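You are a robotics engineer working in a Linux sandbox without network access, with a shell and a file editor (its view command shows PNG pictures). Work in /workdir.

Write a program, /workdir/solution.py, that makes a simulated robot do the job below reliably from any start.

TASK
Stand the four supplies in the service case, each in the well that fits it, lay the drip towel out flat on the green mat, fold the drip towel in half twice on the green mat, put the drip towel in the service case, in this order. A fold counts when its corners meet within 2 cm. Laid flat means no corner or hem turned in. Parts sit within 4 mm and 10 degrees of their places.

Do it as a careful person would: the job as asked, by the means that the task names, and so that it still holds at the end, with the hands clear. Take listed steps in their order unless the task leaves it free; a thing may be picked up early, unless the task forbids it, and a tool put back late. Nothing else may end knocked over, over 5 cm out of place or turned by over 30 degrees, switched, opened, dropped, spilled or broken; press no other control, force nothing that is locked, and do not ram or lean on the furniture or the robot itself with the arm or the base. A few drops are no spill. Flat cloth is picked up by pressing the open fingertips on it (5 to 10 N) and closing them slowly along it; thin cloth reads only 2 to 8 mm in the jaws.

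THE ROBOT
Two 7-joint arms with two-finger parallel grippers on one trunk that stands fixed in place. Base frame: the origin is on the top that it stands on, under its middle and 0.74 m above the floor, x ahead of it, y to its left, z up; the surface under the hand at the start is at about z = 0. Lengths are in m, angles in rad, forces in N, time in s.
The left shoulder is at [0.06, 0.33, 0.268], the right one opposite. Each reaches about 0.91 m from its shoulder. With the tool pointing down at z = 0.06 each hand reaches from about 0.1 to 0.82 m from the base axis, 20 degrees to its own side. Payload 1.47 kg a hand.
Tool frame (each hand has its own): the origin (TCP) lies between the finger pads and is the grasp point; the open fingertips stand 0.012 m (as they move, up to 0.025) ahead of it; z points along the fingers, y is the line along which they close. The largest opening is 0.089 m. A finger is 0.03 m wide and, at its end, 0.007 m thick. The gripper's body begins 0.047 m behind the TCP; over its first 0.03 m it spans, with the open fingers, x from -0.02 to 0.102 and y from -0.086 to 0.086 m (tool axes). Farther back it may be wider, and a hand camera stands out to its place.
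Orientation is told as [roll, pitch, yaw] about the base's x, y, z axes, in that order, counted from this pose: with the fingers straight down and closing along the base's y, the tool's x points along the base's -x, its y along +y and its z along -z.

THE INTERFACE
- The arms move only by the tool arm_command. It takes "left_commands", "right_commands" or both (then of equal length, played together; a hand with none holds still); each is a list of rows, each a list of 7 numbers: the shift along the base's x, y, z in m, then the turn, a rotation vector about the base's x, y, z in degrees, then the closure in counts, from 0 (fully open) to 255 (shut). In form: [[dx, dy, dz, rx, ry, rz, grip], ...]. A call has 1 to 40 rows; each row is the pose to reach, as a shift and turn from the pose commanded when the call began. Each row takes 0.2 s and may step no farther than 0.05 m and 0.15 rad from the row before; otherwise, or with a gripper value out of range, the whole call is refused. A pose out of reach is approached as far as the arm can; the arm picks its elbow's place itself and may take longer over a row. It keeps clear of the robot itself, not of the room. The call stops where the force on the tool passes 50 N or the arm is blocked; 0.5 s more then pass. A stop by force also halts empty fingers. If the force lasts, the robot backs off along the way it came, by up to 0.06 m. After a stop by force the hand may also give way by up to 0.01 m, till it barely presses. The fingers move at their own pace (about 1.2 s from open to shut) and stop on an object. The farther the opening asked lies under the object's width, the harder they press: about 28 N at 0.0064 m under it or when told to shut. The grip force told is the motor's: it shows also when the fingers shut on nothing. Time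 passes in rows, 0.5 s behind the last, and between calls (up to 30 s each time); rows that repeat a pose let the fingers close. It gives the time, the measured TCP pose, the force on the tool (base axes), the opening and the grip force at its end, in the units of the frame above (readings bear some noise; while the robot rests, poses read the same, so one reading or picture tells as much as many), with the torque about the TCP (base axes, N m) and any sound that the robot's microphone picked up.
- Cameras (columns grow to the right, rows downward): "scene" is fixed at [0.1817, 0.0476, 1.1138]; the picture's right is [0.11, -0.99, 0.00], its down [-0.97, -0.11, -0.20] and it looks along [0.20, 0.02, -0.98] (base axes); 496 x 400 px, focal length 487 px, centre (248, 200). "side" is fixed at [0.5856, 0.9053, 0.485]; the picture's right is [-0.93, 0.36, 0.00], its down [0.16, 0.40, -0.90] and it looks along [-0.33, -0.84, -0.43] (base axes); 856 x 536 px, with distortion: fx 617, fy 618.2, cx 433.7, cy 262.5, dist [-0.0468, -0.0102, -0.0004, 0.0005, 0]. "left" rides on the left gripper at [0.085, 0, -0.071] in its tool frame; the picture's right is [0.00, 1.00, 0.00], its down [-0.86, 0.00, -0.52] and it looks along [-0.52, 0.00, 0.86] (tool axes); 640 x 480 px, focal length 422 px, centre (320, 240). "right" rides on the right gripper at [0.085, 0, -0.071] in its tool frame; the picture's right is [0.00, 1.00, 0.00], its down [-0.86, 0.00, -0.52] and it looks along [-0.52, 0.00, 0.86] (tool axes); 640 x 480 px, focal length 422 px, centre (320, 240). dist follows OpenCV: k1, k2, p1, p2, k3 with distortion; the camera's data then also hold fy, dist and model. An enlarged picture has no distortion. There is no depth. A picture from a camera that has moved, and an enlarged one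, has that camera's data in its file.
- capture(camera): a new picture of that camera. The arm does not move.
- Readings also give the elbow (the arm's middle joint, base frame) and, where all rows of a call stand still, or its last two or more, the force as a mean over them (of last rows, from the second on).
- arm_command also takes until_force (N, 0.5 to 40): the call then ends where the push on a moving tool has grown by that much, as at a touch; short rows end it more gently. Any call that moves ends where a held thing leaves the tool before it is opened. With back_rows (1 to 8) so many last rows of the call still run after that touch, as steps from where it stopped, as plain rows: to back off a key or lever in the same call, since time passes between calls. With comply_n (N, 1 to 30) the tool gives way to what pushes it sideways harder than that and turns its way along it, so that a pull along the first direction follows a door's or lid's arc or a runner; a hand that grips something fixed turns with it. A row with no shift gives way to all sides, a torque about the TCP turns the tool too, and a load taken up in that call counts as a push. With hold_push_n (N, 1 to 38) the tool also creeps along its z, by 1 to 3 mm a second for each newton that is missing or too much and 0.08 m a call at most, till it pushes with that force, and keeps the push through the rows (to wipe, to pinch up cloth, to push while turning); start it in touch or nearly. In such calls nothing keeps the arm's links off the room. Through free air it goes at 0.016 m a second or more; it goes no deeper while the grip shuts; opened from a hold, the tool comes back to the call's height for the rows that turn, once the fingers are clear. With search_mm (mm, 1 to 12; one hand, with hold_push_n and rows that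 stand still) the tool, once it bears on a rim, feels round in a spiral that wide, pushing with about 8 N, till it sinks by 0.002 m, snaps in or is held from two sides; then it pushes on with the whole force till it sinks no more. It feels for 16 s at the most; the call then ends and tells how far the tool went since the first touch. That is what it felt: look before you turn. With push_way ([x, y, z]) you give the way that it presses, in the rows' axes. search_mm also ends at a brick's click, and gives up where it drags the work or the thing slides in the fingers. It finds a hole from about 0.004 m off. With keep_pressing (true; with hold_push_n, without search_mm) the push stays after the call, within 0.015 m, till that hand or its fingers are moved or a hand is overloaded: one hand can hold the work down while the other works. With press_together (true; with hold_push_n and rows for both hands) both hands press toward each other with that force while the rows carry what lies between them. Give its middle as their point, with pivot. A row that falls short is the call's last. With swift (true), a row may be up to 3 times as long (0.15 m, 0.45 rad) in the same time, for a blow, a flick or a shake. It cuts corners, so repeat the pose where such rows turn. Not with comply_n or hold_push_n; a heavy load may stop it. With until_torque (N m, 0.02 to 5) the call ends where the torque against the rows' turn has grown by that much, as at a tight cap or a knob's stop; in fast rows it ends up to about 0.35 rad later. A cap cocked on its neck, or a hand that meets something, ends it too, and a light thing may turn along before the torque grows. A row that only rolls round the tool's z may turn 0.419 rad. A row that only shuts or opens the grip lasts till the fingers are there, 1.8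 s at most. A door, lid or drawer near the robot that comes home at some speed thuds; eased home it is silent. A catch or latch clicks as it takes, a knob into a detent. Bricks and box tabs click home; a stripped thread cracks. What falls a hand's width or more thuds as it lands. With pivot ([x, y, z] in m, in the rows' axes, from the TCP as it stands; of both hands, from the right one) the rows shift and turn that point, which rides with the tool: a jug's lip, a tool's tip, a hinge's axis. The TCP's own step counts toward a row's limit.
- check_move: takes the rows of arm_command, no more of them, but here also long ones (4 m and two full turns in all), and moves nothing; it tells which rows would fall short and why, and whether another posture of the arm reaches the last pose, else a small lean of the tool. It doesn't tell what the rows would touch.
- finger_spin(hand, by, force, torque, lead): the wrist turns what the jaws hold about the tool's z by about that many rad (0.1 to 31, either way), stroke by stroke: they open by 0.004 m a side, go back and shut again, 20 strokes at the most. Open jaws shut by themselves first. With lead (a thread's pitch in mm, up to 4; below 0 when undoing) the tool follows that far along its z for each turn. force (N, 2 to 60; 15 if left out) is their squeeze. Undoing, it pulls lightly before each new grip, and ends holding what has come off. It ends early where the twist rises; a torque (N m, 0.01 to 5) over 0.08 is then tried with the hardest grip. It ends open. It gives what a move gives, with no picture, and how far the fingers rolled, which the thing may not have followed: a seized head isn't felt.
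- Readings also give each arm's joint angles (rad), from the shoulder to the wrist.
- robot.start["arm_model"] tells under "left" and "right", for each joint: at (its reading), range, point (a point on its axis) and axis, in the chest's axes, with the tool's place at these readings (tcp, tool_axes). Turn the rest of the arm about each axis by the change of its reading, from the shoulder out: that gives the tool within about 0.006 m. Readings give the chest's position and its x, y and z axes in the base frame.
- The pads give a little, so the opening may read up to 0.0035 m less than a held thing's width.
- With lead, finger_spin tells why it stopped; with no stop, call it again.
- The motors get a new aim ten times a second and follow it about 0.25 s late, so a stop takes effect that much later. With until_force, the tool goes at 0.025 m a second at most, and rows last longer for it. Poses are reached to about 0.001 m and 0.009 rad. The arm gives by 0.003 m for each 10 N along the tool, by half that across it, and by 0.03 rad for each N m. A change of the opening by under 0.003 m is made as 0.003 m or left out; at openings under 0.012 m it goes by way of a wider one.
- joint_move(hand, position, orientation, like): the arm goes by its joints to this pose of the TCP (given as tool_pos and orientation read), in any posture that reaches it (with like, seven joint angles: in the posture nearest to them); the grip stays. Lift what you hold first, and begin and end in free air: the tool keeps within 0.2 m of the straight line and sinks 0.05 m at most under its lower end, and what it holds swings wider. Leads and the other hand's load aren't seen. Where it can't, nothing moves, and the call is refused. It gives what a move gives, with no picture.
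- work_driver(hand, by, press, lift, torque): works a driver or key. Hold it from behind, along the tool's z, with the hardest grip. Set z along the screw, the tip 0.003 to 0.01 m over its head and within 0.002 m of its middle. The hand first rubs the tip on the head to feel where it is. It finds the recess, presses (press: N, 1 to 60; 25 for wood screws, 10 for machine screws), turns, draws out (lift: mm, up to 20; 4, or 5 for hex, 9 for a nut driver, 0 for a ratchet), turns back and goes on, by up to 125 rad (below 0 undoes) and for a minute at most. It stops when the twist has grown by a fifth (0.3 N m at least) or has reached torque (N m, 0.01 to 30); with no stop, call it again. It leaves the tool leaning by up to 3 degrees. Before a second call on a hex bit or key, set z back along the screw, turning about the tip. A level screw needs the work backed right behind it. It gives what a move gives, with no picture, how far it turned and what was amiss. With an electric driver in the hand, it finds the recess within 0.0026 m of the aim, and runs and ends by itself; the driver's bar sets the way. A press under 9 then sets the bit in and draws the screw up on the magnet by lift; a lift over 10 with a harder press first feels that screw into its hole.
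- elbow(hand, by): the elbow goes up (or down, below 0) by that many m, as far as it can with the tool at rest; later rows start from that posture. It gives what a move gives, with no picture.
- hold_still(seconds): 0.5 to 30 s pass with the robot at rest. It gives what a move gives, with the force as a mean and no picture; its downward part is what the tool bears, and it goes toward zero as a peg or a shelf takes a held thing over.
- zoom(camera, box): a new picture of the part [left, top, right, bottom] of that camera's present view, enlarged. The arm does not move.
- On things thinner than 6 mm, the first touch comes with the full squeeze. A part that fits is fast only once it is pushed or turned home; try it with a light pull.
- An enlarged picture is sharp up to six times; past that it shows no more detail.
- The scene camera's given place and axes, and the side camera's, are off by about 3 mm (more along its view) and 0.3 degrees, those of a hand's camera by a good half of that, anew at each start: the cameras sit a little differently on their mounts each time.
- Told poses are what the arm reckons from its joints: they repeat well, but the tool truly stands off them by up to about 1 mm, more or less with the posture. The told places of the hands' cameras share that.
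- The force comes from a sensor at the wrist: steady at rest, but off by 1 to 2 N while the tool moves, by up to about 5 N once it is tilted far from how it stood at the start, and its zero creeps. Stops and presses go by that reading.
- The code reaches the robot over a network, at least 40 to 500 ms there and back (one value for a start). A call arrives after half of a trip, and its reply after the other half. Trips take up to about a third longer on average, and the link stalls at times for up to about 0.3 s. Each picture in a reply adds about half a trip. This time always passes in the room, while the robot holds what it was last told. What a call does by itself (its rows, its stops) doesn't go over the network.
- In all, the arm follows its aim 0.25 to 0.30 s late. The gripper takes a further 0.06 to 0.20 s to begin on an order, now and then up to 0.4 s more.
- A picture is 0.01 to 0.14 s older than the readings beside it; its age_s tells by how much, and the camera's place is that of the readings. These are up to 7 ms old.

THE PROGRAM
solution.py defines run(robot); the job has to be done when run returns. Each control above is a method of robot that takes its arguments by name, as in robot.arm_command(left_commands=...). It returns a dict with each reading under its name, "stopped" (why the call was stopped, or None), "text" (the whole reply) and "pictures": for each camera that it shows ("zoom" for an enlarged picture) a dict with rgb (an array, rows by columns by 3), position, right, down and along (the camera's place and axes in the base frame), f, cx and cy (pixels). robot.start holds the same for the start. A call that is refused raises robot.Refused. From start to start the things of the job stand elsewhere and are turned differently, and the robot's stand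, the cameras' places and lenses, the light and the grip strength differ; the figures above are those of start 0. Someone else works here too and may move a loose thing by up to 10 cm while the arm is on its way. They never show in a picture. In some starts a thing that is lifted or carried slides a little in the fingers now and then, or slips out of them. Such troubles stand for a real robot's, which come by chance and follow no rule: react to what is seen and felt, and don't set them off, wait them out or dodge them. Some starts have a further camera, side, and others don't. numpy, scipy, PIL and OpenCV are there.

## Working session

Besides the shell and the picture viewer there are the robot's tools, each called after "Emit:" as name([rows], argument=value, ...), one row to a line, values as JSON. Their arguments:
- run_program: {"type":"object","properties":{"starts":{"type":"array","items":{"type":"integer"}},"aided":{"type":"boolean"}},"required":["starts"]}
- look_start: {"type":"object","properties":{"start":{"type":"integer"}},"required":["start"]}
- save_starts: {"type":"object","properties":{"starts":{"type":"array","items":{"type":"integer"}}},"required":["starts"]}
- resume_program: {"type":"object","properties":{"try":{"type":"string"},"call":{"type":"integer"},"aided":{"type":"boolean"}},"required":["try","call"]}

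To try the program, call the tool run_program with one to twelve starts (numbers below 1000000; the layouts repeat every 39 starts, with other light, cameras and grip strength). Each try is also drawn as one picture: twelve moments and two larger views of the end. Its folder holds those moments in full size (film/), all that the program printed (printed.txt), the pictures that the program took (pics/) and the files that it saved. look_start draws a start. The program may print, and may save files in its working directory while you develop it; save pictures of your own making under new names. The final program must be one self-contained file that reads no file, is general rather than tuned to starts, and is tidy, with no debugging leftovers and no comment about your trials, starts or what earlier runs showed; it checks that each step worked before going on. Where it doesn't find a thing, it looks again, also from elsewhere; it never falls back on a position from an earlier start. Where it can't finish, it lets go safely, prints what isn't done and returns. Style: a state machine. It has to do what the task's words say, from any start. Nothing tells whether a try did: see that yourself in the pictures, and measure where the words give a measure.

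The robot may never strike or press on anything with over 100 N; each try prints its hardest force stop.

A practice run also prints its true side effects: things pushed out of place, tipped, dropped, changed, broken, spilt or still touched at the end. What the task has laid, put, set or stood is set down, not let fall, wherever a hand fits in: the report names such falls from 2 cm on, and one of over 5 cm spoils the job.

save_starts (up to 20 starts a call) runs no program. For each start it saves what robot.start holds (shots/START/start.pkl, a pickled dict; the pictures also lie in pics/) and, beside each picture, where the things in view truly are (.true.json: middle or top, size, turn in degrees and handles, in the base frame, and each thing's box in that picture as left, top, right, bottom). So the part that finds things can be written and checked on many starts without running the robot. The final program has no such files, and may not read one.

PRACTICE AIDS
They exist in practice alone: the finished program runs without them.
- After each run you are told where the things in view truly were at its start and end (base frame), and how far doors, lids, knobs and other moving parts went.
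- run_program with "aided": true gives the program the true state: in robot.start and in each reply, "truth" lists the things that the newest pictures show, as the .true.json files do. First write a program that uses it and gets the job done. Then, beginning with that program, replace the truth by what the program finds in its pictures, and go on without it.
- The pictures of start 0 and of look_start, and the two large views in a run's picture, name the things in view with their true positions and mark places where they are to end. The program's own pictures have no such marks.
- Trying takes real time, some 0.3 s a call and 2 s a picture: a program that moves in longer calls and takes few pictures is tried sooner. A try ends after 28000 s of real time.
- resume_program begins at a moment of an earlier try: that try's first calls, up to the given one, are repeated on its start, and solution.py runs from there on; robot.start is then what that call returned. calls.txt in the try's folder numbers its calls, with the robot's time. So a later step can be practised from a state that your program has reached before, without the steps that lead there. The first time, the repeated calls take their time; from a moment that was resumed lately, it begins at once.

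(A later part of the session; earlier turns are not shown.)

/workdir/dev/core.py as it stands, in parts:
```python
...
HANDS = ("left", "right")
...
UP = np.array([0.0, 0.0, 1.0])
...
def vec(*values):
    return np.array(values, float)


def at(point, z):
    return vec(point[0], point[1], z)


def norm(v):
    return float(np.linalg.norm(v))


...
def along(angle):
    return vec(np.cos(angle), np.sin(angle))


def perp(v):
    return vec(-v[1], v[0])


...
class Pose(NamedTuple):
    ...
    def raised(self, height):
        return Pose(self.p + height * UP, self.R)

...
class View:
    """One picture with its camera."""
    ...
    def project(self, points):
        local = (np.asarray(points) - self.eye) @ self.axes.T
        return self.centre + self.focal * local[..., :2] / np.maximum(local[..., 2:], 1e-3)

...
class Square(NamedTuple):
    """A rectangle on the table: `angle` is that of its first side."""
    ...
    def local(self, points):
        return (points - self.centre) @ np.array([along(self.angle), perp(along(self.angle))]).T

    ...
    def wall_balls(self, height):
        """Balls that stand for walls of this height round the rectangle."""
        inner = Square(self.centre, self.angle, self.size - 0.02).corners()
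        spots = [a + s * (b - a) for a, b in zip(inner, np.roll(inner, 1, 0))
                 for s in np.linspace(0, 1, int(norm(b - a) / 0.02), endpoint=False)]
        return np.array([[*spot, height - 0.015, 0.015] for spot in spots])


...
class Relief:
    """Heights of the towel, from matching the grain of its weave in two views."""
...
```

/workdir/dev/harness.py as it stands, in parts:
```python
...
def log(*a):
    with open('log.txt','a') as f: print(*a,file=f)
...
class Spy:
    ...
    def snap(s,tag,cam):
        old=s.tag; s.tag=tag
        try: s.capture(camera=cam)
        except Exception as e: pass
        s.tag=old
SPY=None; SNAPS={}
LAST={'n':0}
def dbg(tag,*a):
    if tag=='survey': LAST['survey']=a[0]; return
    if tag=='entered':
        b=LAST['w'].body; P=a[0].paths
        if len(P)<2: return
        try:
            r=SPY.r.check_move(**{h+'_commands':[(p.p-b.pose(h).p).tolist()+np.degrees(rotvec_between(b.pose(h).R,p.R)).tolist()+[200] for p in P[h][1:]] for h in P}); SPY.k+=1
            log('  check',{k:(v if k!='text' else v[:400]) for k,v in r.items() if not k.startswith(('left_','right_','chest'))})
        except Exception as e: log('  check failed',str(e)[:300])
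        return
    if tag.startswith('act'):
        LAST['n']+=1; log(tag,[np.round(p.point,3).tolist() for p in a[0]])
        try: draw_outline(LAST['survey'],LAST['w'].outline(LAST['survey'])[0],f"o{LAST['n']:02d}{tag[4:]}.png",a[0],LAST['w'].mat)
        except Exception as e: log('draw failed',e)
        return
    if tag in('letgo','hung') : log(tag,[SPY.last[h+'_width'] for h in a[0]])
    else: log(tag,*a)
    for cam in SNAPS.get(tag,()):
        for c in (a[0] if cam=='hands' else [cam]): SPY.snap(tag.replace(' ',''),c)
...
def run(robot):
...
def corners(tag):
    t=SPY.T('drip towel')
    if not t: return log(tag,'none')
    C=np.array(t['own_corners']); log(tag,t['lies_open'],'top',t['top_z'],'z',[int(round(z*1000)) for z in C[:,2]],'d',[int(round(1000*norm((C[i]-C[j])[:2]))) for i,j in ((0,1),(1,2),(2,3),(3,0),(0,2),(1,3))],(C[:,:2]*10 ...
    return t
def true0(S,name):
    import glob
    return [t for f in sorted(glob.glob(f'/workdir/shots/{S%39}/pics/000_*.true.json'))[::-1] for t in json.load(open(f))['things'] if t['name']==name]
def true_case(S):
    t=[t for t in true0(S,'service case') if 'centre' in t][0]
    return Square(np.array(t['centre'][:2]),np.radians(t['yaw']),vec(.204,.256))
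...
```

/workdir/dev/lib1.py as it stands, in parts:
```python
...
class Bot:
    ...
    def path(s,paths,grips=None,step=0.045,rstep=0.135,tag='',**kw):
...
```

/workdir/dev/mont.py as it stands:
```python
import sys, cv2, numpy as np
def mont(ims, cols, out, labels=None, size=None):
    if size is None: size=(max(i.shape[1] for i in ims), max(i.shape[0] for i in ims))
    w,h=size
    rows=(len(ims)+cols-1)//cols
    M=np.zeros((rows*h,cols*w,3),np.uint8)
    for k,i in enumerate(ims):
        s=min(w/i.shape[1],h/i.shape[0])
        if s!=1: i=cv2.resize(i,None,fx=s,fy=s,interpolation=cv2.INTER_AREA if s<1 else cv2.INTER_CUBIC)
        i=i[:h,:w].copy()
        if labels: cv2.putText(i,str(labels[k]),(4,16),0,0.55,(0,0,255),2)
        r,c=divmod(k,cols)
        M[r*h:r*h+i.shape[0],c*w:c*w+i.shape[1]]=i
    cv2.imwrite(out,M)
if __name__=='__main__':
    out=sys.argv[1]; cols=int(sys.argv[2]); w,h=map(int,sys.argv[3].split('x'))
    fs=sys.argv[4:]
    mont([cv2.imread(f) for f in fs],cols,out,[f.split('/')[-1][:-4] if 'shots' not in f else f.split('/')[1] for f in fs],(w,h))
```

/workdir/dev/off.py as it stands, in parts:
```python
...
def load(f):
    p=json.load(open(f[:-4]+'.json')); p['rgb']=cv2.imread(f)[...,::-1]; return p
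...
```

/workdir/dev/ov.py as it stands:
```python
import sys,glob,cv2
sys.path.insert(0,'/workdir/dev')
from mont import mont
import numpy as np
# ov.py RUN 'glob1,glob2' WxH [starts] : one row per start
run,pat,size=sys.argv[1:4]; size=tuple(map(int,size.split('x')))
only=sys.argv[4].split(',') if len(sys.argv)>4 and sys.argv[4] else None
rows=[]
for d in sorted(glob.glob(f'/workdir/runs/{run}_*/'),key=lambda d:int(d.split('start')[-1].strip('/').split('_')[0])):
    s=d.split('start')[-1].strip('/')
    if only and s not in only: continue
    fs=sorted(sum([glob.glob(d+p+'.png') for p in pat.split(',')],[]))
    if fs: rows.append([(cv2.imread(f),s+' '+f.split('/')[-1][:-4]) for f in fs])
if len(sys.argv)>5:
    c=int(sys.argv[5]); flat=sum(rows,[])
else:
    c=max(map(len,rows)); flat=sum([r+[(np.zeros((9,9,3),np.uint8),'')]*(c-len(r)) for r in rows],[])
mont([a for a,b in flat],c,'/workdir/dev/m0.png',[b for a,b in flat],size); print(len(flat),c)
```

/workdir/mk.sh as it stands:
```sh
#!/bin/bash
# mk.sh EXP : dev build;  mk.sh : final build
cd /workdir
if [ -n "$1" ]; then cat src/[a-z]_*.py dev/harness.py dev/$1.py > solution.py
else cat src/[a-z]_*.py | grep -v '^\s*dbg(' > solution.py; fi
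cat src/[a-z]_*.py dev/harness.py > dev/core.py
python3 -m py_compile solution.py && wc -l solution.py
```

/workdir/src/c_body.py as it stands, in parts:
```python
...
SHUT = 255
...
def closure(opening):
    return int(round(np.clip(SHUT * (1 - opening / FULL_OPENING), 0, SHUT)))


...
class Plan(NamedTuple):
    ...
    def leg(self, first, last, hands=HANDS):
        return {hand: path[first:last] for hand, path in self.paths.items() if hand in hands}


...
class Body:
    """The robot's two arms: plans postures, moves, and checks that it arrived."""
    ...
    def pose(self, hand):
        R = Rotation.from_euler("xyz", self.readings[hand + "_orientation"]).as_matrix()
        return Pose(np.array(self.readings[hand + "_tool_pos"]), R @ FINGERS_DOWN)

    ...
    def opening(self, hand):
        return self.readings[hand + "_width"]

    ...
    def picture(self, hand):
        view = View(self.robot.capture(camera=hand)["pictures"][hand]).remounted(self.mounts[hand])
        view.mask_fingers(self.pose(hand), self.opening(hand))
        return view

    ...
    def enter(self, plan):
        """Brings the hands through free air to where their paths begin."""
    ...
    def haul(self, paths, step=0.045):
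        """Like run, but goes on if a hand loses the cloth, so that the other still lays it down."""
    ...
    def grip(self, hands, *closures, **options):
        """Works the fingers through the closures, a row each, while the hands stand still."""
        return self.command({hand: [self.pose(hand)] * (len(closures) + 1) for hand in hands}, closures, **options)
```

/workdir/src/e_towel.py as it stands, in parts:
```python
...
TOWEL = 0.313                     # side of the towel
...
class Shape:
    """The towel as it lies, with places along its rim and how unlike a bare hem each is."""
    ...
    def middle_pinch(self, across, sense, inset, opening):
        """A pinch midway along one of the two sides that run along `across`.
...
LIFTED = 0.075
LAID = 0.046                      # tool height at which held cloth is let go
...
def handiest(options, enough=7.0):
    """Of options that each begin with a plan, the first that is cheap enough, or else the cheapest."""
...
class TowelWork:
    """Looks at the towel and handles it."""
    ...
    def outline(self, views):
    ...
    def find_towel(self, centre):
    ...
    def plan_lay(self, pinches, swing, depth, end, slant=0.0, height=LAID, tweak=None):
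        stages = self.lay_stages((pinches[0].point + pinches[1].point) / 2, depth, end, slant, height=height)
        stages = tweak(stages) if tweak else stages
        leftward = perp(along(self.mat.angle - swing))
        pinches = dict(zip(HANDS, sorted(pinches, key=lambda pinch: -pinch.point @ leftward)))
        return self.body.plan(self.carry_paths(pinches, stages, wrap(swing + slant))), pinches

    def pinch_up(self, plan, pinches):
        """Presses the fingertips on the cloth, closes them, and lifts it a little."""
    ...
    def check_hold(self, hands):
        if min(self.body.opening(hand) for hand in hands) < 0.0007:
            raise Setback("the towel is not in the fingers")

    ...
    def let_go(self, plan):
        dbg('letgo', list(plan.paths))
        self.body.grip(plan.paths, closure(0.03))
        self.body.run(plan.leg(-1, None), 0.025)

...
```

```bash
cd /workdir; python3 - <<'E'
s=open('dev/harness.py').read()
a=s.index("    if tag=='entered':"); b=s.index("    if tag.startswith('act'):")
s=s[:a]+"    if tag=='entered': return\n"+s[b:]
s+='''
def next_variant(S):
    import fcntl
    with open('/workdir/dev/variants.json','r+') as f:
        fcntl.flock(f,fcntl.LOCK_EX); d=json.load(f); k=str(S) if str(S) in d else 'any'
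        v=d[k].pop(0) if len(d[k])>1 else d[k][0]
        f.seek(0); f.truncate(); json.dump(d,f)
    return v
def side_zoom(tag,point,r=0.11):
    cams=pickle.load(open(f"/workdir/shots/{LAST['S']}/start.pkl",'rb'))['pictures']
    c='side' if 'side' in cams else 'scene'; v=View(cams[c]); u=v.project(point); k=v.focal*r/norm(point-v.eye); H,W=v.rgb.shape[:2]
    old=SPY.tag; SPY.tag=tag
    try: SPY.zoom(camera=c,box=[int(max(0,u[0]-k*1.3)),int(max(0,u[1]-k)),int(min(W,u[0]+k*1.3)),int(min(H,u[1]+k))])
    except Exception as e: log('zoom failed',e)
    SPY.tag=old
def restore(spy,S,run):
    """Body and TowelWork as they were in an earlier run."""
    b=Body(spy); w=TowelWork(b); LAST['w']=w; LAST['S']=S; b.obstacles['case']=true_case(S).wall_balls(0.03)
    txt=open(f'/workdir/runs/{run}_start{S}/log.txt').read()
    x=np.array([float(t) for t in re.search(r'calib \\[([^\\]]*)\\]',txt).group(1).split()])
    b.mounts=dict(zip(HANDS,x[5:].reshape(2,6))); w.mat=Square(x[:2],x[2],x[3:5])
    return b,w
'''
open('dev/harness.py','w').write(s)
E
cat > dev/exp18.py <<'E'
def fold2(w,shape,V):
    g=lambda k,d:V.get(k,d)
    body, angle = w.body, shape.outline.box.angle
    near = shape.middle_pinch(perp(along(angle)), 1, g('ni',0.02), g('no',0.034))
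    far = shape.middle_pinch(perp(along(angle)), -1, g('fi',0.02), g('fo',0.05))
    swing = w.mat.angle - angle
    el=g('el',0)
    tw=(lambda st:st[:-3]+[s._replace(lean=vec(-el,0)) for s in st[-3:]]) if el else None
    global SLACK,LIFTED
    SLACK=g('slack',0.003); LIFTED=g('lift',0.075)
    plan, pinches = handiest(
        w.plan_lay([near, far._replace(splay=splay)], swing + sense * np.pi / 2, TOWEL / 2, (-0.02, left),tweak=tw,height=g('h',LAID))
        for left in (0.0, 0.06, -0.06) for splay in (g('splay',0.17), 0.0) for sense in (1, -1))
    dbg('act fold2', pinches.values())
    first, second = sorted(HANDS, key=lambda hand: pinches[hand].point[0])
    body.enter(plan)
    fp=at(far.point,0.02)
    w.pinch_up(plan, {first: pinches[first]})
    side_zoom('r0',fp); SPY.snap('r0',second); corners('  st ridge')
    op=far.opening
    body.grip([second], closure(op))
    body.run({second:[plan.paths[second][1].raised(g('dz',0))]}, 0.025)
    side_zoom('r1',fp,0.07)
    press={'hold_push_n':V['press']} if 'press' in V else {}
    body.grip([second], *[closure(op)] * 3 * len(press), SHUT, **press)
    dbg('pinched', [second], body.opening(second)); side_zoom('r2',fp,0.07); corners('  st a')
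    w.check_hold(HANDS)
    body.haul(plan.leg(2,-5)); mid=(body.pose('left').p+body.pose('right').p)/2
    side_zoom('r3',mid-0.09*UP,0.13); corners('  st b'); dbg('hung',HANDS)
    body.haul(plan.leg(-5,-1),0.03)
    w.let_go(plan)
def experiment(spy,S):
    b,w=restore(spy,S,'025'); V=next_variant(S); log('variant',V); spy.tag='fold'
    views=[b.picture(h) for h in HANDS]; o=w.outline(views)[0]; shape=Shape(o,Relief(views,w.mat,o.points)); corners('fold1')
    fold2(w,shape,V)
    w.find_towel(w.mat.centre); corners('fold2')
E
./mk.sh exp18; echo '{"any":[{}], "4":[{"press":2.5,"slack":-0.002}], "8":[{"press":2.5,"slack":-0.002}]}' > dev/variants.json
```

```text
1353 solution.py
```

Emit:
resume_program(try="025_start0", call=64, aided=true)

```text
start 0: the program ran to its end; ended at 233 s after 25 calls; force stops 0; side effects: none; picture: runs/026_start0/film.png
truly, at the start (base frame, m): service case middle [0.318, 0.353, 0.015], turned -75.0 degrees; inhibitor bottle middle [0.541, 0.398, 0.04], turned 104.0 degrees; dye dropper middle [0.529, 0.448, 0.036], turned 104.0 degrees; test strip tub middle [0.568, 0.288, 0.032], turned 104.0 degrees; power bridge middle [0.555, 0.343, 0.024], turned 154.0 degrees; drip towel middle [0.413, -0.248, 0.019], its own corners [[0.484, -0.247, 0.001], [0.403, -0.164, 0.001], [0.355, -0.176, 0.001], [0.382, -0.396, 0.002]], 29% lying open; green mat top [0.37, 0.015, 0.0], turned -90.0 degrees; service case top [0.342, 0.359, 0.004], turned -75.0 degrees; brown supply tray middle [0.548, 0.371, 0.005], turned 104.0 degrees; fan nut middle [0.488, 0.52, 0.012], turned -90.0 degrees; fan nut middle [0.446, 0.52, 0.012], turned -90.0 degrees; fan nut middle [0.404, 0.52, 0.012], turned -90.0 degrees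; fan nut middle [0.362, 0.52, 0.012], turned -90.0 degrees; finger guard middle [0.51, 0.645, 0.008], turned 95.0 degrees; fan hub middle [0.298, 0.52, 0.014], turned 90.0 degrees; radiator fan middle [0.345, 0.635, 0.013], turned 94.0 degrees
truly, at the end (base frame, m): service case middle [0.318, 0.353, 0.015], turned -75.0 degrees; inhibitor bottle middle [0.541, 0.398, 0.04], turned 104.0 degrees; dye dropper middle [0.529, 0.448, 0.036], turned 104.0 degrees; test strip tub middle [0.568, 0.288, 0.032], turned 104.0 degrees; power bridge middle [0.555, 0.343, 0.024], turned 154.0 degrees; drip towel middle [0.402, 0.015, 0.005], its own corners [[0.475, 0.091, 0.006], [0.451, 0.098, 0.001], [0.47, 0.099, 0.001], [0.472, 0.092, 0.003]], 26% lying open; green mat top [0.37, 0.015, 0.0], turned -90.0 degrees; service case top [0.342, 0.359, 0.004], turned -75.0 degrees
```

Emit:
resume_program(try="025_start26", call=80, aided=true)

```text
start 26: the program ran to its end; ended at 269 s after 25 calls; force stops 0; side effects: none; picture: runs/027_start26/film.png
truly, at the start (base frame, m): service case middle [0.266, 0.156, 0.015], turned 101.0 degrees; inhibitor bottle middle [0.507, 0.196, 0.04], turned 90.0 degrees; dye dropper middle [0.507, 0.248, 0.036], turned 90.0 degrees; test strip tub middle [0.507, 0.083, 0.032], turned 90.0 degrees; power bridge middle [0.507, 0.14, 0.024], turned 140.0 degrees; drip towel middle [0.431, -0.493, 0.019], its own corners [[0.491, -0.537, 0.001], [0.455, -0.426, 0.001], [0.402, -0.398, 0.001], [0.347, -0.609, 0.002]], 27% lying open; green mat top [0.37, -0.185, 0.0], turned -90.0 degrees; service case top [0.242, 0.151, 0.004], turned 101.0 degrees; brown supply tray middle [0.507, 0.168, 0.005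], turned 90.0 degrees; fan nut middle [0.362, 0.32, 0.012], turned -90.0 degrees; fan nut middle [0.404, 0.32, 0.012], turned -90.0 degrees; fan nut middle [0.446, 0.32, 0.012], turned -90.0 degrees; fan hub middle [0.298, 0.32, 0.014], turned 90.0 degrees; fan nut middle [0.488, 0.32, 0.012], turned -90.0 degrees; radiator fan middle [0.345, 0.435, 0.013], turned 94.0 degrees
truly, at the end (base frame, m): service case middle [0.266, 0.156, 0.015], turned 101.0 degrees; inhibitor bottle middle [0.507, 0.196, 0.04], turned 90.0 degrees; dye dropper middle [0.507, 0.248, 0.036], turned 90.0 degrees; test strip tub middle [0.507, 0.083, 0.032], turned 90.0 degrees; power bridge middle [0.507, 0.14, 0.024], turned 140.0 degrees; drip towel middle [0.403, -0.182, 0.008], its own corners [[0.467, -0.268, 0.001], [0.457, -0.269, 0.002], [0.437, -0.266, 0.003], [0.498, -0.234, 0.003]], 27% lying open; green mat top [0.37, -0.185, 0.0], turned -90.0 degrees; service case top [0.242, 0.151, 0.004], turned 101.0 degrees; brown supply tray middle [0.507, 0.168, 0.005], turned 90.0 degrees
```

```bash
cd /workdir; ls -lt --time-style=full-iso runs | head -5
```

```text
total 428
drwxr-xr-x 4 agent agent 4096 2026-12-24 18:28:25.266762654 +0000 027_start26
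drwxr-xr-x 4 agent agent 4096 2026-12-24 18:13:34.970802637 +0000 026_start0
drwxr-xr-x 4 agent agent 4096 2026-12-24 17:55:04.890852489 +0000 025_start5
drwxr-xr-x 4 agent agent 4096 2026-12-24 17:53:38.278856379 +0000 025_start3
```

```bash
cd /workdir; for d in 026_start0 027_start26; do grep -E "^(fold|  st |middle|act|letgo|hung|pinched)" runs/$d/log.txt | cut -c1-200; done; python3 - <<'E'
import sys; sys.path.insert(0,'dev')
from off import *
from mont import mont
fs=sum([sorted(glob.glob(f'runs/{d}/x*_r?_*.png')) for d in('026_start0','027_start26')],[])
mont([cv2.imread(f) for f in fs],5,'dev/m0.png',[f[-13:-4] for f in fs],(400,310))
E
```

```text
fold1 0.49 top 0.023 z [4, 3, 1, 1] d [314, 4, 315, 4, 317, 312] [[452, -166], [446, 148], [448, 151], [449, -164]]
middle 0.31 -0.97
middle 0.315 -0.14
act fold2 [[0.432, -0.008], [0.317, -0.01]]
pinched ['right']
  st ridge 0.44 top 0.06 z [4, 3, 1, 1] d [288, 4, 290, 4, 292, 286] [[435, -155], [423, 133], [425, 137], [432, -153]]
pinched ['left'] 0.0053
  st a 0.4 top 0.06 z [4, 3, 1, 1] d [249, 5, 253, 3, 254, 248] [[446, -134], [434, 115], [435, 120], [443, -133]]
  st b 0.09 top 0.207 z [56, 70, 54, 53] d [26, 4, 14, 15, 28, 13] [[656, 72], [657, 98], [661, 100], [661, 86]]
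hung [0.0047, 0.0043]
letgo [0.0047, 0.0043]
fold2 0.26 top 0.026 z [6, 1, 1, 3] d [25, 19, 7, 3, 9, 22] [[475, 91], [451, 98], [470, 99], [472, 92]]
fold1 0.5 top 0.015 z [1, 3, 8, 1] d [5, 313, 2, 316, 318, 311] [[450, -46], [449, -51], [447, -364], [446, -362]]
middle 0.312 0.22
middle 0.3149 0.71
act fold2 [[0.317, -0.203], [0.432, -0.205]]
pinched ['left']
  st ridge 0.45 top 0.058 z [1, 3, 8, 1] d [6, 292, 3, 301, 298, 295] [[425, -50], [424, -56], [424, -348], [425, -351]]
pinched ['right'] 0.0042
  st a 0.43 top 0.058 z [1, 3, 6, 1] d [7, 256, 13, 275, 263, 268] [[447, -76], [445, -83], [432, -339], [425, -350]]
  st b 0.1 top 0.204 z [45, 61, 54, 13] d [20, 20, 25, 24, 1, 39] [[638, -253], [656, -262], [638, -254], [633, -230]]
hung [0.0019, 0.0027]
letgo [0.0019, 0.0027]
fold2 0.27 top 0.03 z [1, 2, 3, 3] d [10, 20, 69, 46, 30, 54] [[467, -268], [457, -269], [437, -266], [498, -234]]
```

View /workdir/dev/m0.png

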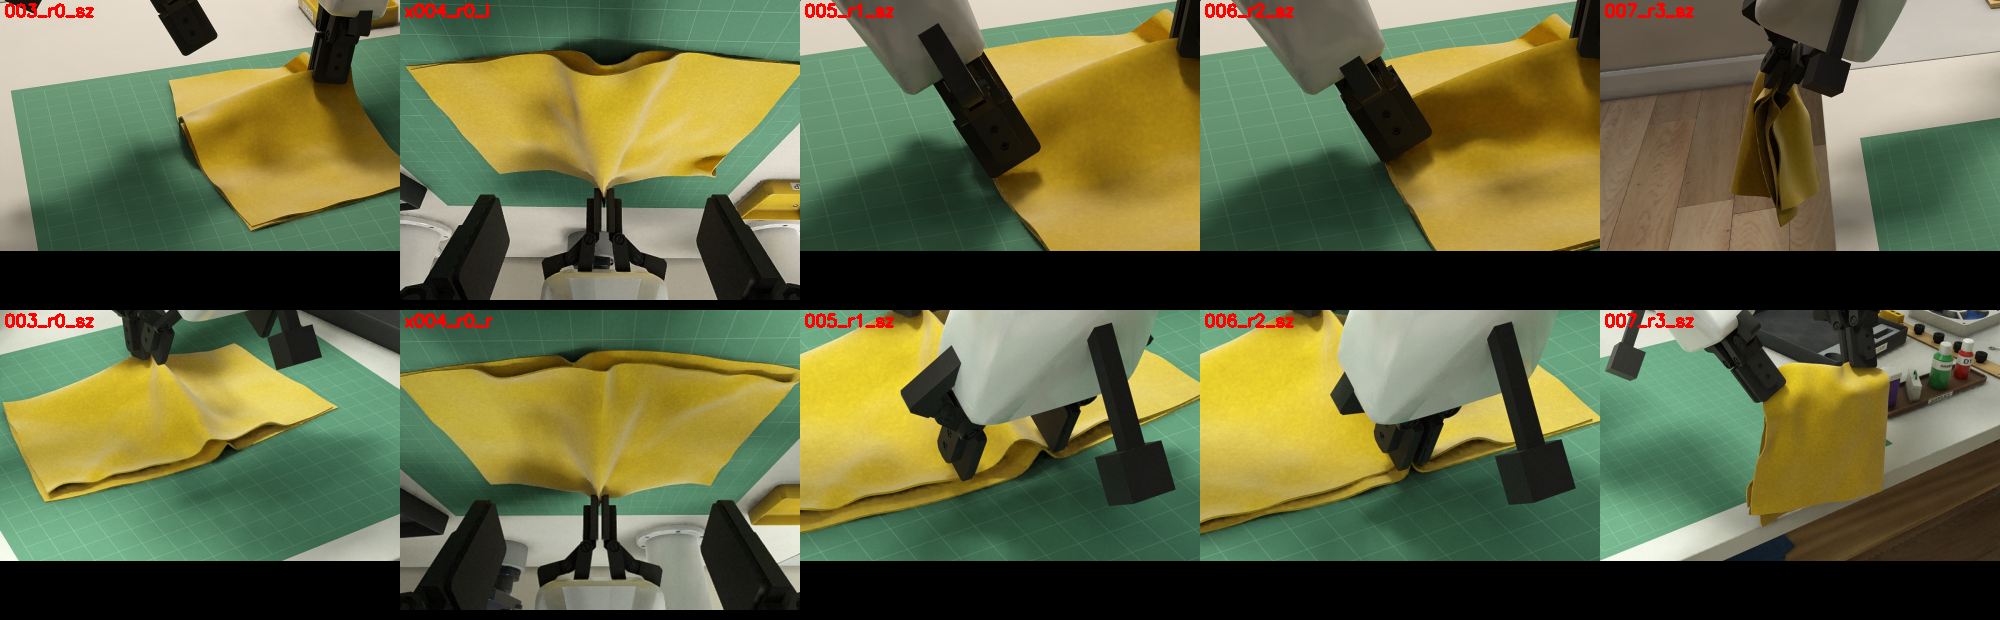

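```bash
cd /workdir
cat dev/exp16.py | sed -n 1,30p; python3 dev/ov.py 024 'x*_case_l,x*_wells_l,x*_tray_l' 400x300 0,1,2,20; ls runs/024_start0/*.png | head -14
```

```text
def recover(b):
    low=[h for h in HANDS if b.opening(h)>0.0007 and b.opening(h)<0.02]
    if low and max(b.pose(h).p[2] for h in low)>0.08:
        b.move({h:[Pose(vec(min(b.pose(h).p[0],0.5),*b.pose(h).p[1:]),b.pose(h).R),Pose(vec(min(b.pose(h).p[0],0.42),b.pose(h).p[1],0.06),b.pose(h).R)] for h in HANDS if b.opening(h)<0.02})
    b.grip(HANDS,closure(0.03)); b.move({h:[b.pose(h).at_height(max(0.14,b.pose(h).p[2]))] for h in HANDS})
def true_mid(tag):
    t=SPY.T('drip towel'); C=np.array(t['own_corners'])[:,:2]; log(tag,'mids',[np.round((C[i]+C[i-1])/2,4).tolist() for i in range(4)])
def finish(spy,S,b,w,o,stage=0):
    spy.tag='fold'
    if stage<1:
        true_mid('flat'); w.fold_once(o); o=w.find_towel(w.mat.centre); corners('fold1')
    if stage<2:
        w.fold_again(o); o=w.find_towel(w.mat.centre); corners('fold2')
def collect(spy,S,b,w):
    c=true_case(S); strip=c.place(0,-0.102); tr=[t for t in true0(S,'brown supply tray')]; w.step_aside('right')
    def look(tag,poses):
        try: b.go_to('left',poses); spy.snap(tag,'left')
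        except Setback as e: log('look failed',tag,e)
    tray=np.array(tr[0]['centre'][:2]) if tr else w.mat.place(0.17,0.34); ta=np.radians(tr[0]['yaw']) if tr else 1.57
    mid=w.mat.place(0.03,0.33)
    look('case',[camera_pose(at(mid,0.5),at(mid,0),vec(*t)) for t in ((0,-1),(-0.5,-1),(0,1))])
    for k in (1,-1): look('wells',[camera_pose(at(strip+0.02*k*perp(along(c.angle)),0.24),at(strip,0),k*perp(along(c.angle+d))) for d in (0,0.4,-0.4,0.8,-0.8)])
    for k in (1,-1): look('tray',[camera_pose(at(tray+k*0.05*perp(along(ta)),0.29),at(tray,0.03),k*perp(along(ta+d))) for d in (0,0.4,-0.4,0.8,-0.8)])
def variant(w,V):
    global TWEAK,HEM_INSET,HEM_OPENING
    if V==1: TWEAK=lambda st:st[:-2]+[s._replace(lean=vec(0.45,0)) for s in st[-2:]]
    if V==2: TWEAK=lambda st:st[:-1]+[st[-1]._replace(height=0.048)]
    if V==3:
        HEM_INSET,HEM_OPENING=0.039,0.036; old=w.let_go
        def let_go(plan):
20 5
runs/024_start0/film.png
runs/024_start0/o01draw.png
runs/024_start0/o02draw.png
runs/024_start0/o03draw.png
runs/024_start0/o04spread.png
runs/024_start0/o05draw.png
runs/024_start0/o06spread.png
runs/024_start0/o07end.png
runs/024_start0/x001_cal_l.png
runs/024_start0/x002_cal_r.png
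runs/024_start0/x003_cal_l.png
runs/024_start0/x004_cal_l.png
runs/024_start0/x005_cal_r.png
runs/024_start0/x006_cal_r.png
```

View /workdir/dev/m0.png

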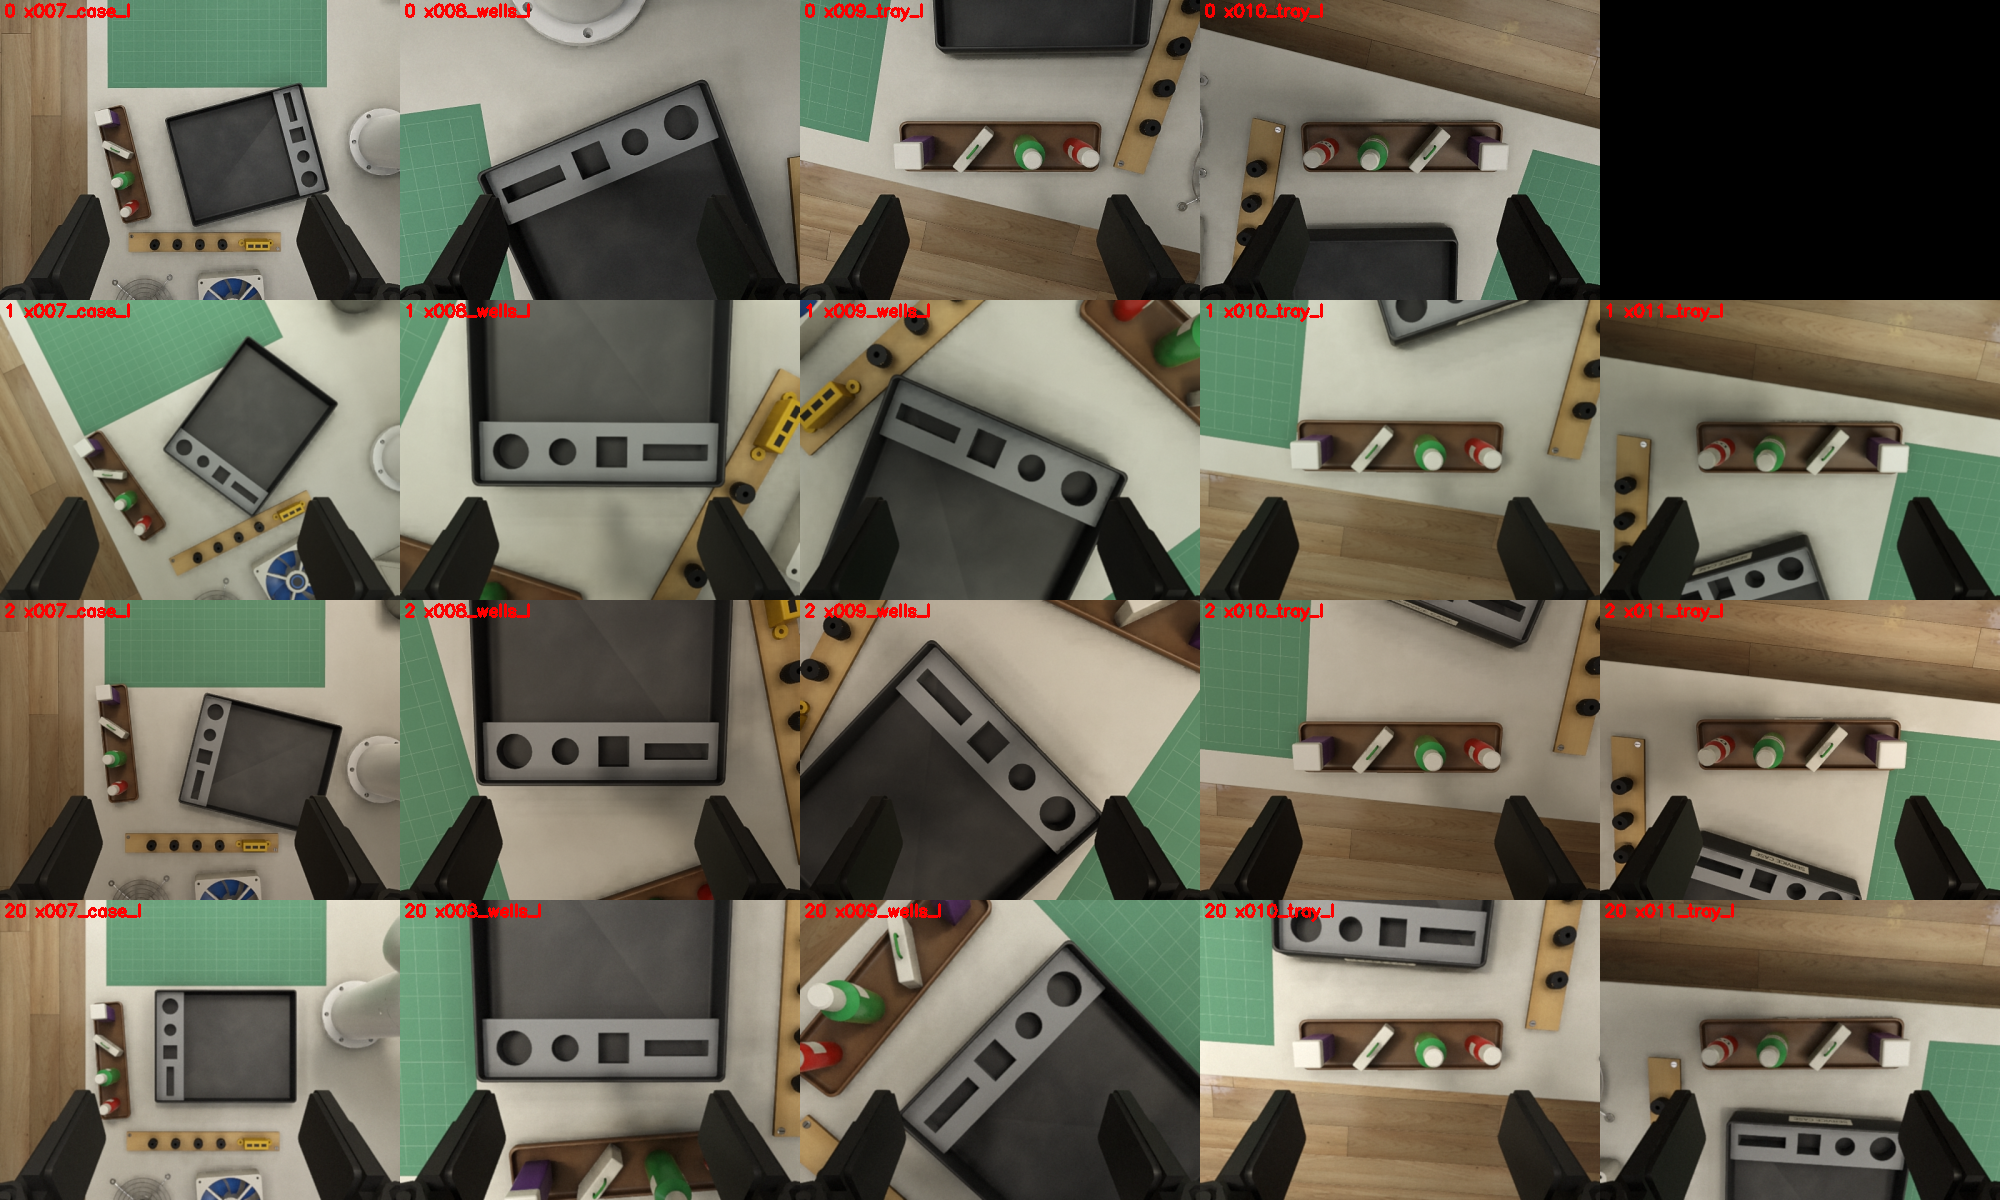

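```bash
cd /workdir; python3 - <<'E'
import sys; sys.path.insert(0,'dev')
from off import *
from mont import mont
ims=[]
for s,pat,box in ((0,'tray',(140,150,500,300)),(2,'tray',(140,150,500,300)),(20,'wells',(110,160,540,310)),(1,'wells',(110,160,540,310))):
    for f in sorted(glob.glob(f'runs/024_start{s}/x*_{pat}_l.png'))[:2 if pat=='tray' else 1]:
        ims.append(cv2.resize(cv2.imread(f)[box[1]:box[3],box[0]:box[2]],(1000,400),interpolation=cv2.INTER_CUBIC))
mont(ims,2,'dev/m0.png',['']*6,(1000,400))
import collections
seen=collections.defaultdict(list)
for S in range(39):
    c=true_case(S)
    row=[]
    for n in ('test strip tub','power bridge','inhibitor bottle','dye dropper','brown supply tray'):
        t=true0(S,n)
        row.append((t[0]['centre'][:2],t[0]['yaw'],t[0]['size']) if t else None)
    tr=row[-1]
    print(S,true0(S,'green mat')[0]['top'][:2],c.centre,round(np.degrees(c.angle)),[t for t in true0(S,'service case') if 'centre' in t][0]['size'],tr and tr[:2],[r and (np.round(Square(np.array(tr[0]),np.radians(tr[1]),0).local(np.array(r[0]))*1000).astype(int).tolist(),int(r[1]-tr[1])) for r in row[:4]] if tr else '', {tuple(r[2]) for r in row if r}-{(0.025,0.025,0.056),(0.052,0.012,0.039),(0.028,0.028,0.071),(0.021,0.021,0.064),(0.22,0.056,0.01)})
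E
```

```text
0 [0.37, 0.015] [0.318 0.353] -75 [0.204, 0.256, 0.03] ([0.548, 0.371], 104.0) [([-85, 1], 0), ([-29, 0], 50), ([28, 0], 0), ([79, 0], 0)] set()
1 [0.37, -0.185] [0.297 0.148] 117 [0.204, 0.256, 0.03] ([0.557, 0.139], 99.0) [([-85, 1], 0), ([-27, 0], 50), ([28, 1], 0), ([80, -1], 0)] set()
2 [0.37, -0.035] [0.29  0.319] 76 [0.204, 0.256, 0.03] ([0.552, 0.281], 96.0) [([-84, 0], 0), ([-28, 0], 50), ([28, -1], 0), ([80, 0], 0)] set()
3 [0.37, -0.035] [0.355 0.29 ] 90 [0.204, 0.256, 0.03] ([0.543, 0.301], 87.0) [([-85, 1], 0), ([-28, 1], 50), ([28, 0], 0), ([79, -1], 0)] set()
4 [0.37, 0.015] [0.332 0.338] -152 [0.204, 0.256, 0.03] ([0.543, 0.338], 95.0) [([-85, 0], 0), ([-28, -1], 50), ([28, 0], 0), ([80, 0], 0)] set()
5 [0.37, 0.065] [0.355 0.39 ] 90 [0.204, 0.256, 0.03] ([0.566, 0.409], 92.0) [([-85, 0], 0), ([-28, 0], 50), ([28, 0], 0), ([80, 0], 0)] set()
6 [0.37, 0.015] [0.331 0.337] 78 [0.204, 0.256, 0.03] ([0.543, 0.338], 80.0) [([-85, -1], 0), ([-28, -1], 50), ([28, 0], 0), ([80, 0], 0)] set()
7 [0.37, 0.065] [0.355 0.39 ] 90 [0.204, 0.256, 0.03] ([0.553, 0.409], 99.0) [([-85, -1], 0), ([-27, 0], 50), ([28, 1], 0), ([80, 0], 0)] set()
8 [0.37, 0.015] [0.355 0.34 ] 90 [0.204, 0.256, 0.03] ([0.57, 0.346], 92.0) [([-85, 0], 0), ([-28, 0], 50), ([28, 0], 0), ([80, 0], 0)] set()
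9 [0.37, -0.035] [0.326 0.342] -89 [0.204, 0.256, 0.03] ([0.511, 0.32], 88.0) [([-85, 0], 0), ([-28, 0], 50), ([28, 0], 0), ([80, 1], 0)] set()
10 [0.37, -0.035] [0.318 0.259] -147 [0.204, 0.256, 0.03] ([0.545, 0.272], 101.0) [([-85, 0], 0), ([-27, 0], 50), ([29, 1], 0), ([80, 0], 0)] set()
11 [0.37, 0.015] [0.355 0.34 ] 90 [0.204, 0.256, 0.03] None  set()
12 [0.37, 0.015] [0.316 0.322] 94 [0.204, 0.256, 0.03] ([0.525, 0.324], 95.0) [([-85, -1], 0), ([-28, -1], 50), ([27, 0], 0), ([79, 0], 0)] set()
13 [0.37, -0.085] [0.306 0.233] -42 [0.204, 0.256, 0.03] ([0.518, 0.258], 92.0) [([-85, -1], 0), ([-28, -1], 50), ([28, 0], 0), ([80, 0], 0)] set()
14 [0.37, 0.015] [0.342 0.387] -90 [0.204, 0.256, 0.03] ([0.57, 0.339], 92.0) [([-85, -1], 0), ([-28, 0], 50), ([28, 0], 0), ([80, 0], 0)] set()
15 [0.37, 0.015] [0.355 0.34 ] 90 [0.204, 0.256, 0.03] ([0.546, 0.325], 98.0) [([-85, 0], 0), ([-27, 0], 50), ([28, 0], 0), ([80, 1], 0)] set()
16 [0.37, -0.085] [0.355 0.24 ] 90 [0.204, 0.256, 0.03] ([0.528, 0.27], 90.0) [([-85, 0], 0), ([-28, 0], 50), ([28, 1], 0), ([80, 1], 0)] set()
17 [0.37, -0.085] [0.305 0.227] 133 [0.204, 0.256, 0.03] ([0.533, 0.233], 88.0) [([-84, 0], 0), ([-28, 0], 50), ([28, 0], 0), ([80, 0], 0)] set()
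18 [0.37, -0.085] [0.288 0.231] 117 [0.204, 0.256, 0.03] ([0.559, 0.244], 88.0) [([-85, 0], 0), ([-28, 0], 50), ([28, 0], 0), ([80, 0], 0)] set()
19 [0.37, 0.015] [0.306 0.338] 88 [0.204, 0.256, 0.03] ([0.526, 0.323], 84.0) [([-85, 0], 0), ([-28, 0], 50), ([28, 0], 0), ([79, 0], 0)] set()
20 [0.32, 0.065] [0.305 0.39 ] 90 [0.204, 0.256, 0.03] ([0.517, 0.417], 94.0) [([-85, 0], 0), ([-28, 0], 50), ([28, 0], 0), ([79, 0], 0)] set()
21 [0.37, 0.015] [0.308 0.364] 92 [0.204, 0.256, 0.03] ([0.51, 0.325], 93.0) [([-85, 1], 0), ([-28, 0], 50), ([28, 1], 0), ([80, 0], 0)] set()
22 [0.37, -0.035] [0.355 0.29 ] 90 [0.204, 0.256, 0.03] ([0.545, 0.284], 80.0) [([-84, 0], 0), ([-27, 0], 50), ([28, 0], 0), ([80, 0], 0)] set()
23 [0.37, 0.015] [0.341 0.363] 86 [0.204, 0.256, 0.03] ([0.543, 0.35], 102.0) [([-85, 0], 0), ([-29, 0], 50), ([28, 0], 0), ([80, 0], 0)] set()
24 [0.37, 0.015] [0.309 0.315] 140 [0.204, 0.256, 0.03] ([0.543, 0.341], 79.0) [([-84, -1], 0), ([-27, 0], 50), ([29, -1], 0), ([80, 0], 0)] set()
25 [0.37, 0.015] [0.286 0.319] 169 [0.204, 0.256, 0.03] ([0.533, 0.328], 87.0) [([-85, 0], 0), ([-28, 0], 50), ([28, -1], 0), ([80, 0], 0)] set()
26 [0.37, -0.185] [0.266 0.156] 101 [0.204, 0.256, 0.03] ([0.507, 0.168], 90.0) [([-85, 0], 0), ([-28, 0], 50), ([28, 0], 0), ([80, 0], 0)] set()
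27 [0.37, 0.015] [0.302 0.322] -155 [0.204, 0.256, 0.03] ([0.573, 0.373], 89.0) [([-85, 0], 0), ([-28, 0], 50), ([28, -1], 0), ([80, -1], 0)] set()
28 [0.37, 0.015] [0.338 0.318] 124 [0.204, 0.256, 0.03] ([0.554, 0.348], 88.0) [([-85, -1], 0), ([-28, 0], 50), ([28, 0], 0), ([80, 1], 0)] set()
29 [0.37, 0.065] [0.321 0.397] -76 [0.204, 0.256, 0.03] ([0.554, 0.418], 87.0) [([-85, 1], 0), ([-28, 1], 50), ([28, 0], 0), ([79, 0], 0)] set()
30 [0.37, 0.015] [0.39  0.356] 177 [0.204, 0.256, 0.03] ([0.576, 0.335], 90.0) [([-85, 0], 0), ([-28, 0], 50), ([28, -1], 0), ([80, -1], 0)] set()
31 [0.37, -0.085] [0.29  0.266] 75 [0.204, 0.256, 0.03] ([0.53, 0.265], 98.0) [([-86, 0], 0), ([-28, 0], 50), ([27, 0], 0), ([80, 0], 0)] set()
32 [0.37, -0.185] [0.26  0.128] 69 [0.204, 0.256, 0.03] ([0.547, 0.169], 96.0) [([-84, 0], 0), ([-27, 0], 50), ([28, -1], 0), ([80, 0], 0)] set()
33 [0.37, 0.065] [0.285 0.353] 167 [0.204, 0.256, 0.03] ([0.516, 0.371], 87.0) [([-85, 0], 0), ([-28, 0], 50), ([28, -1], 0), ([80, -1], 0)] set()
34 [0.37, 0.015] [0.334 0.343] 75 [0.204, 0.256, 0.03] None  set()
35 [0.37, 0.015] [0.317 0.314] -115 [0.204, 0.256, 0.03] ([0.551, 0.37], 90.0) [([-85, 0], 0), ([-28, 0], 50), ([28, 0], 0), ([80, 1], 0)] set()
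36 [0.37, 0.065] [0.319 0.396] 84 [0.204, 0.256, 0.03] ([0.541, 0.386], 106.0) [([-84, -1], 0), ([-28, 0], 50), ([28, -1], 0), ([80, 0], 0)] set()
37 [0.37, 0.015] [0.335 0.317] 143 [0.204, 0.256, 0.03] None  set()
38 [0.32, 0.065] [0.326 0.441] -90 [0.204, 0.256, 0.03] ([0.504, 0.373], 90.0) [([-85, -1], 0), ([-28, 0], 50), ([28, 0], 0), ([80, 0], 0)] set()
```

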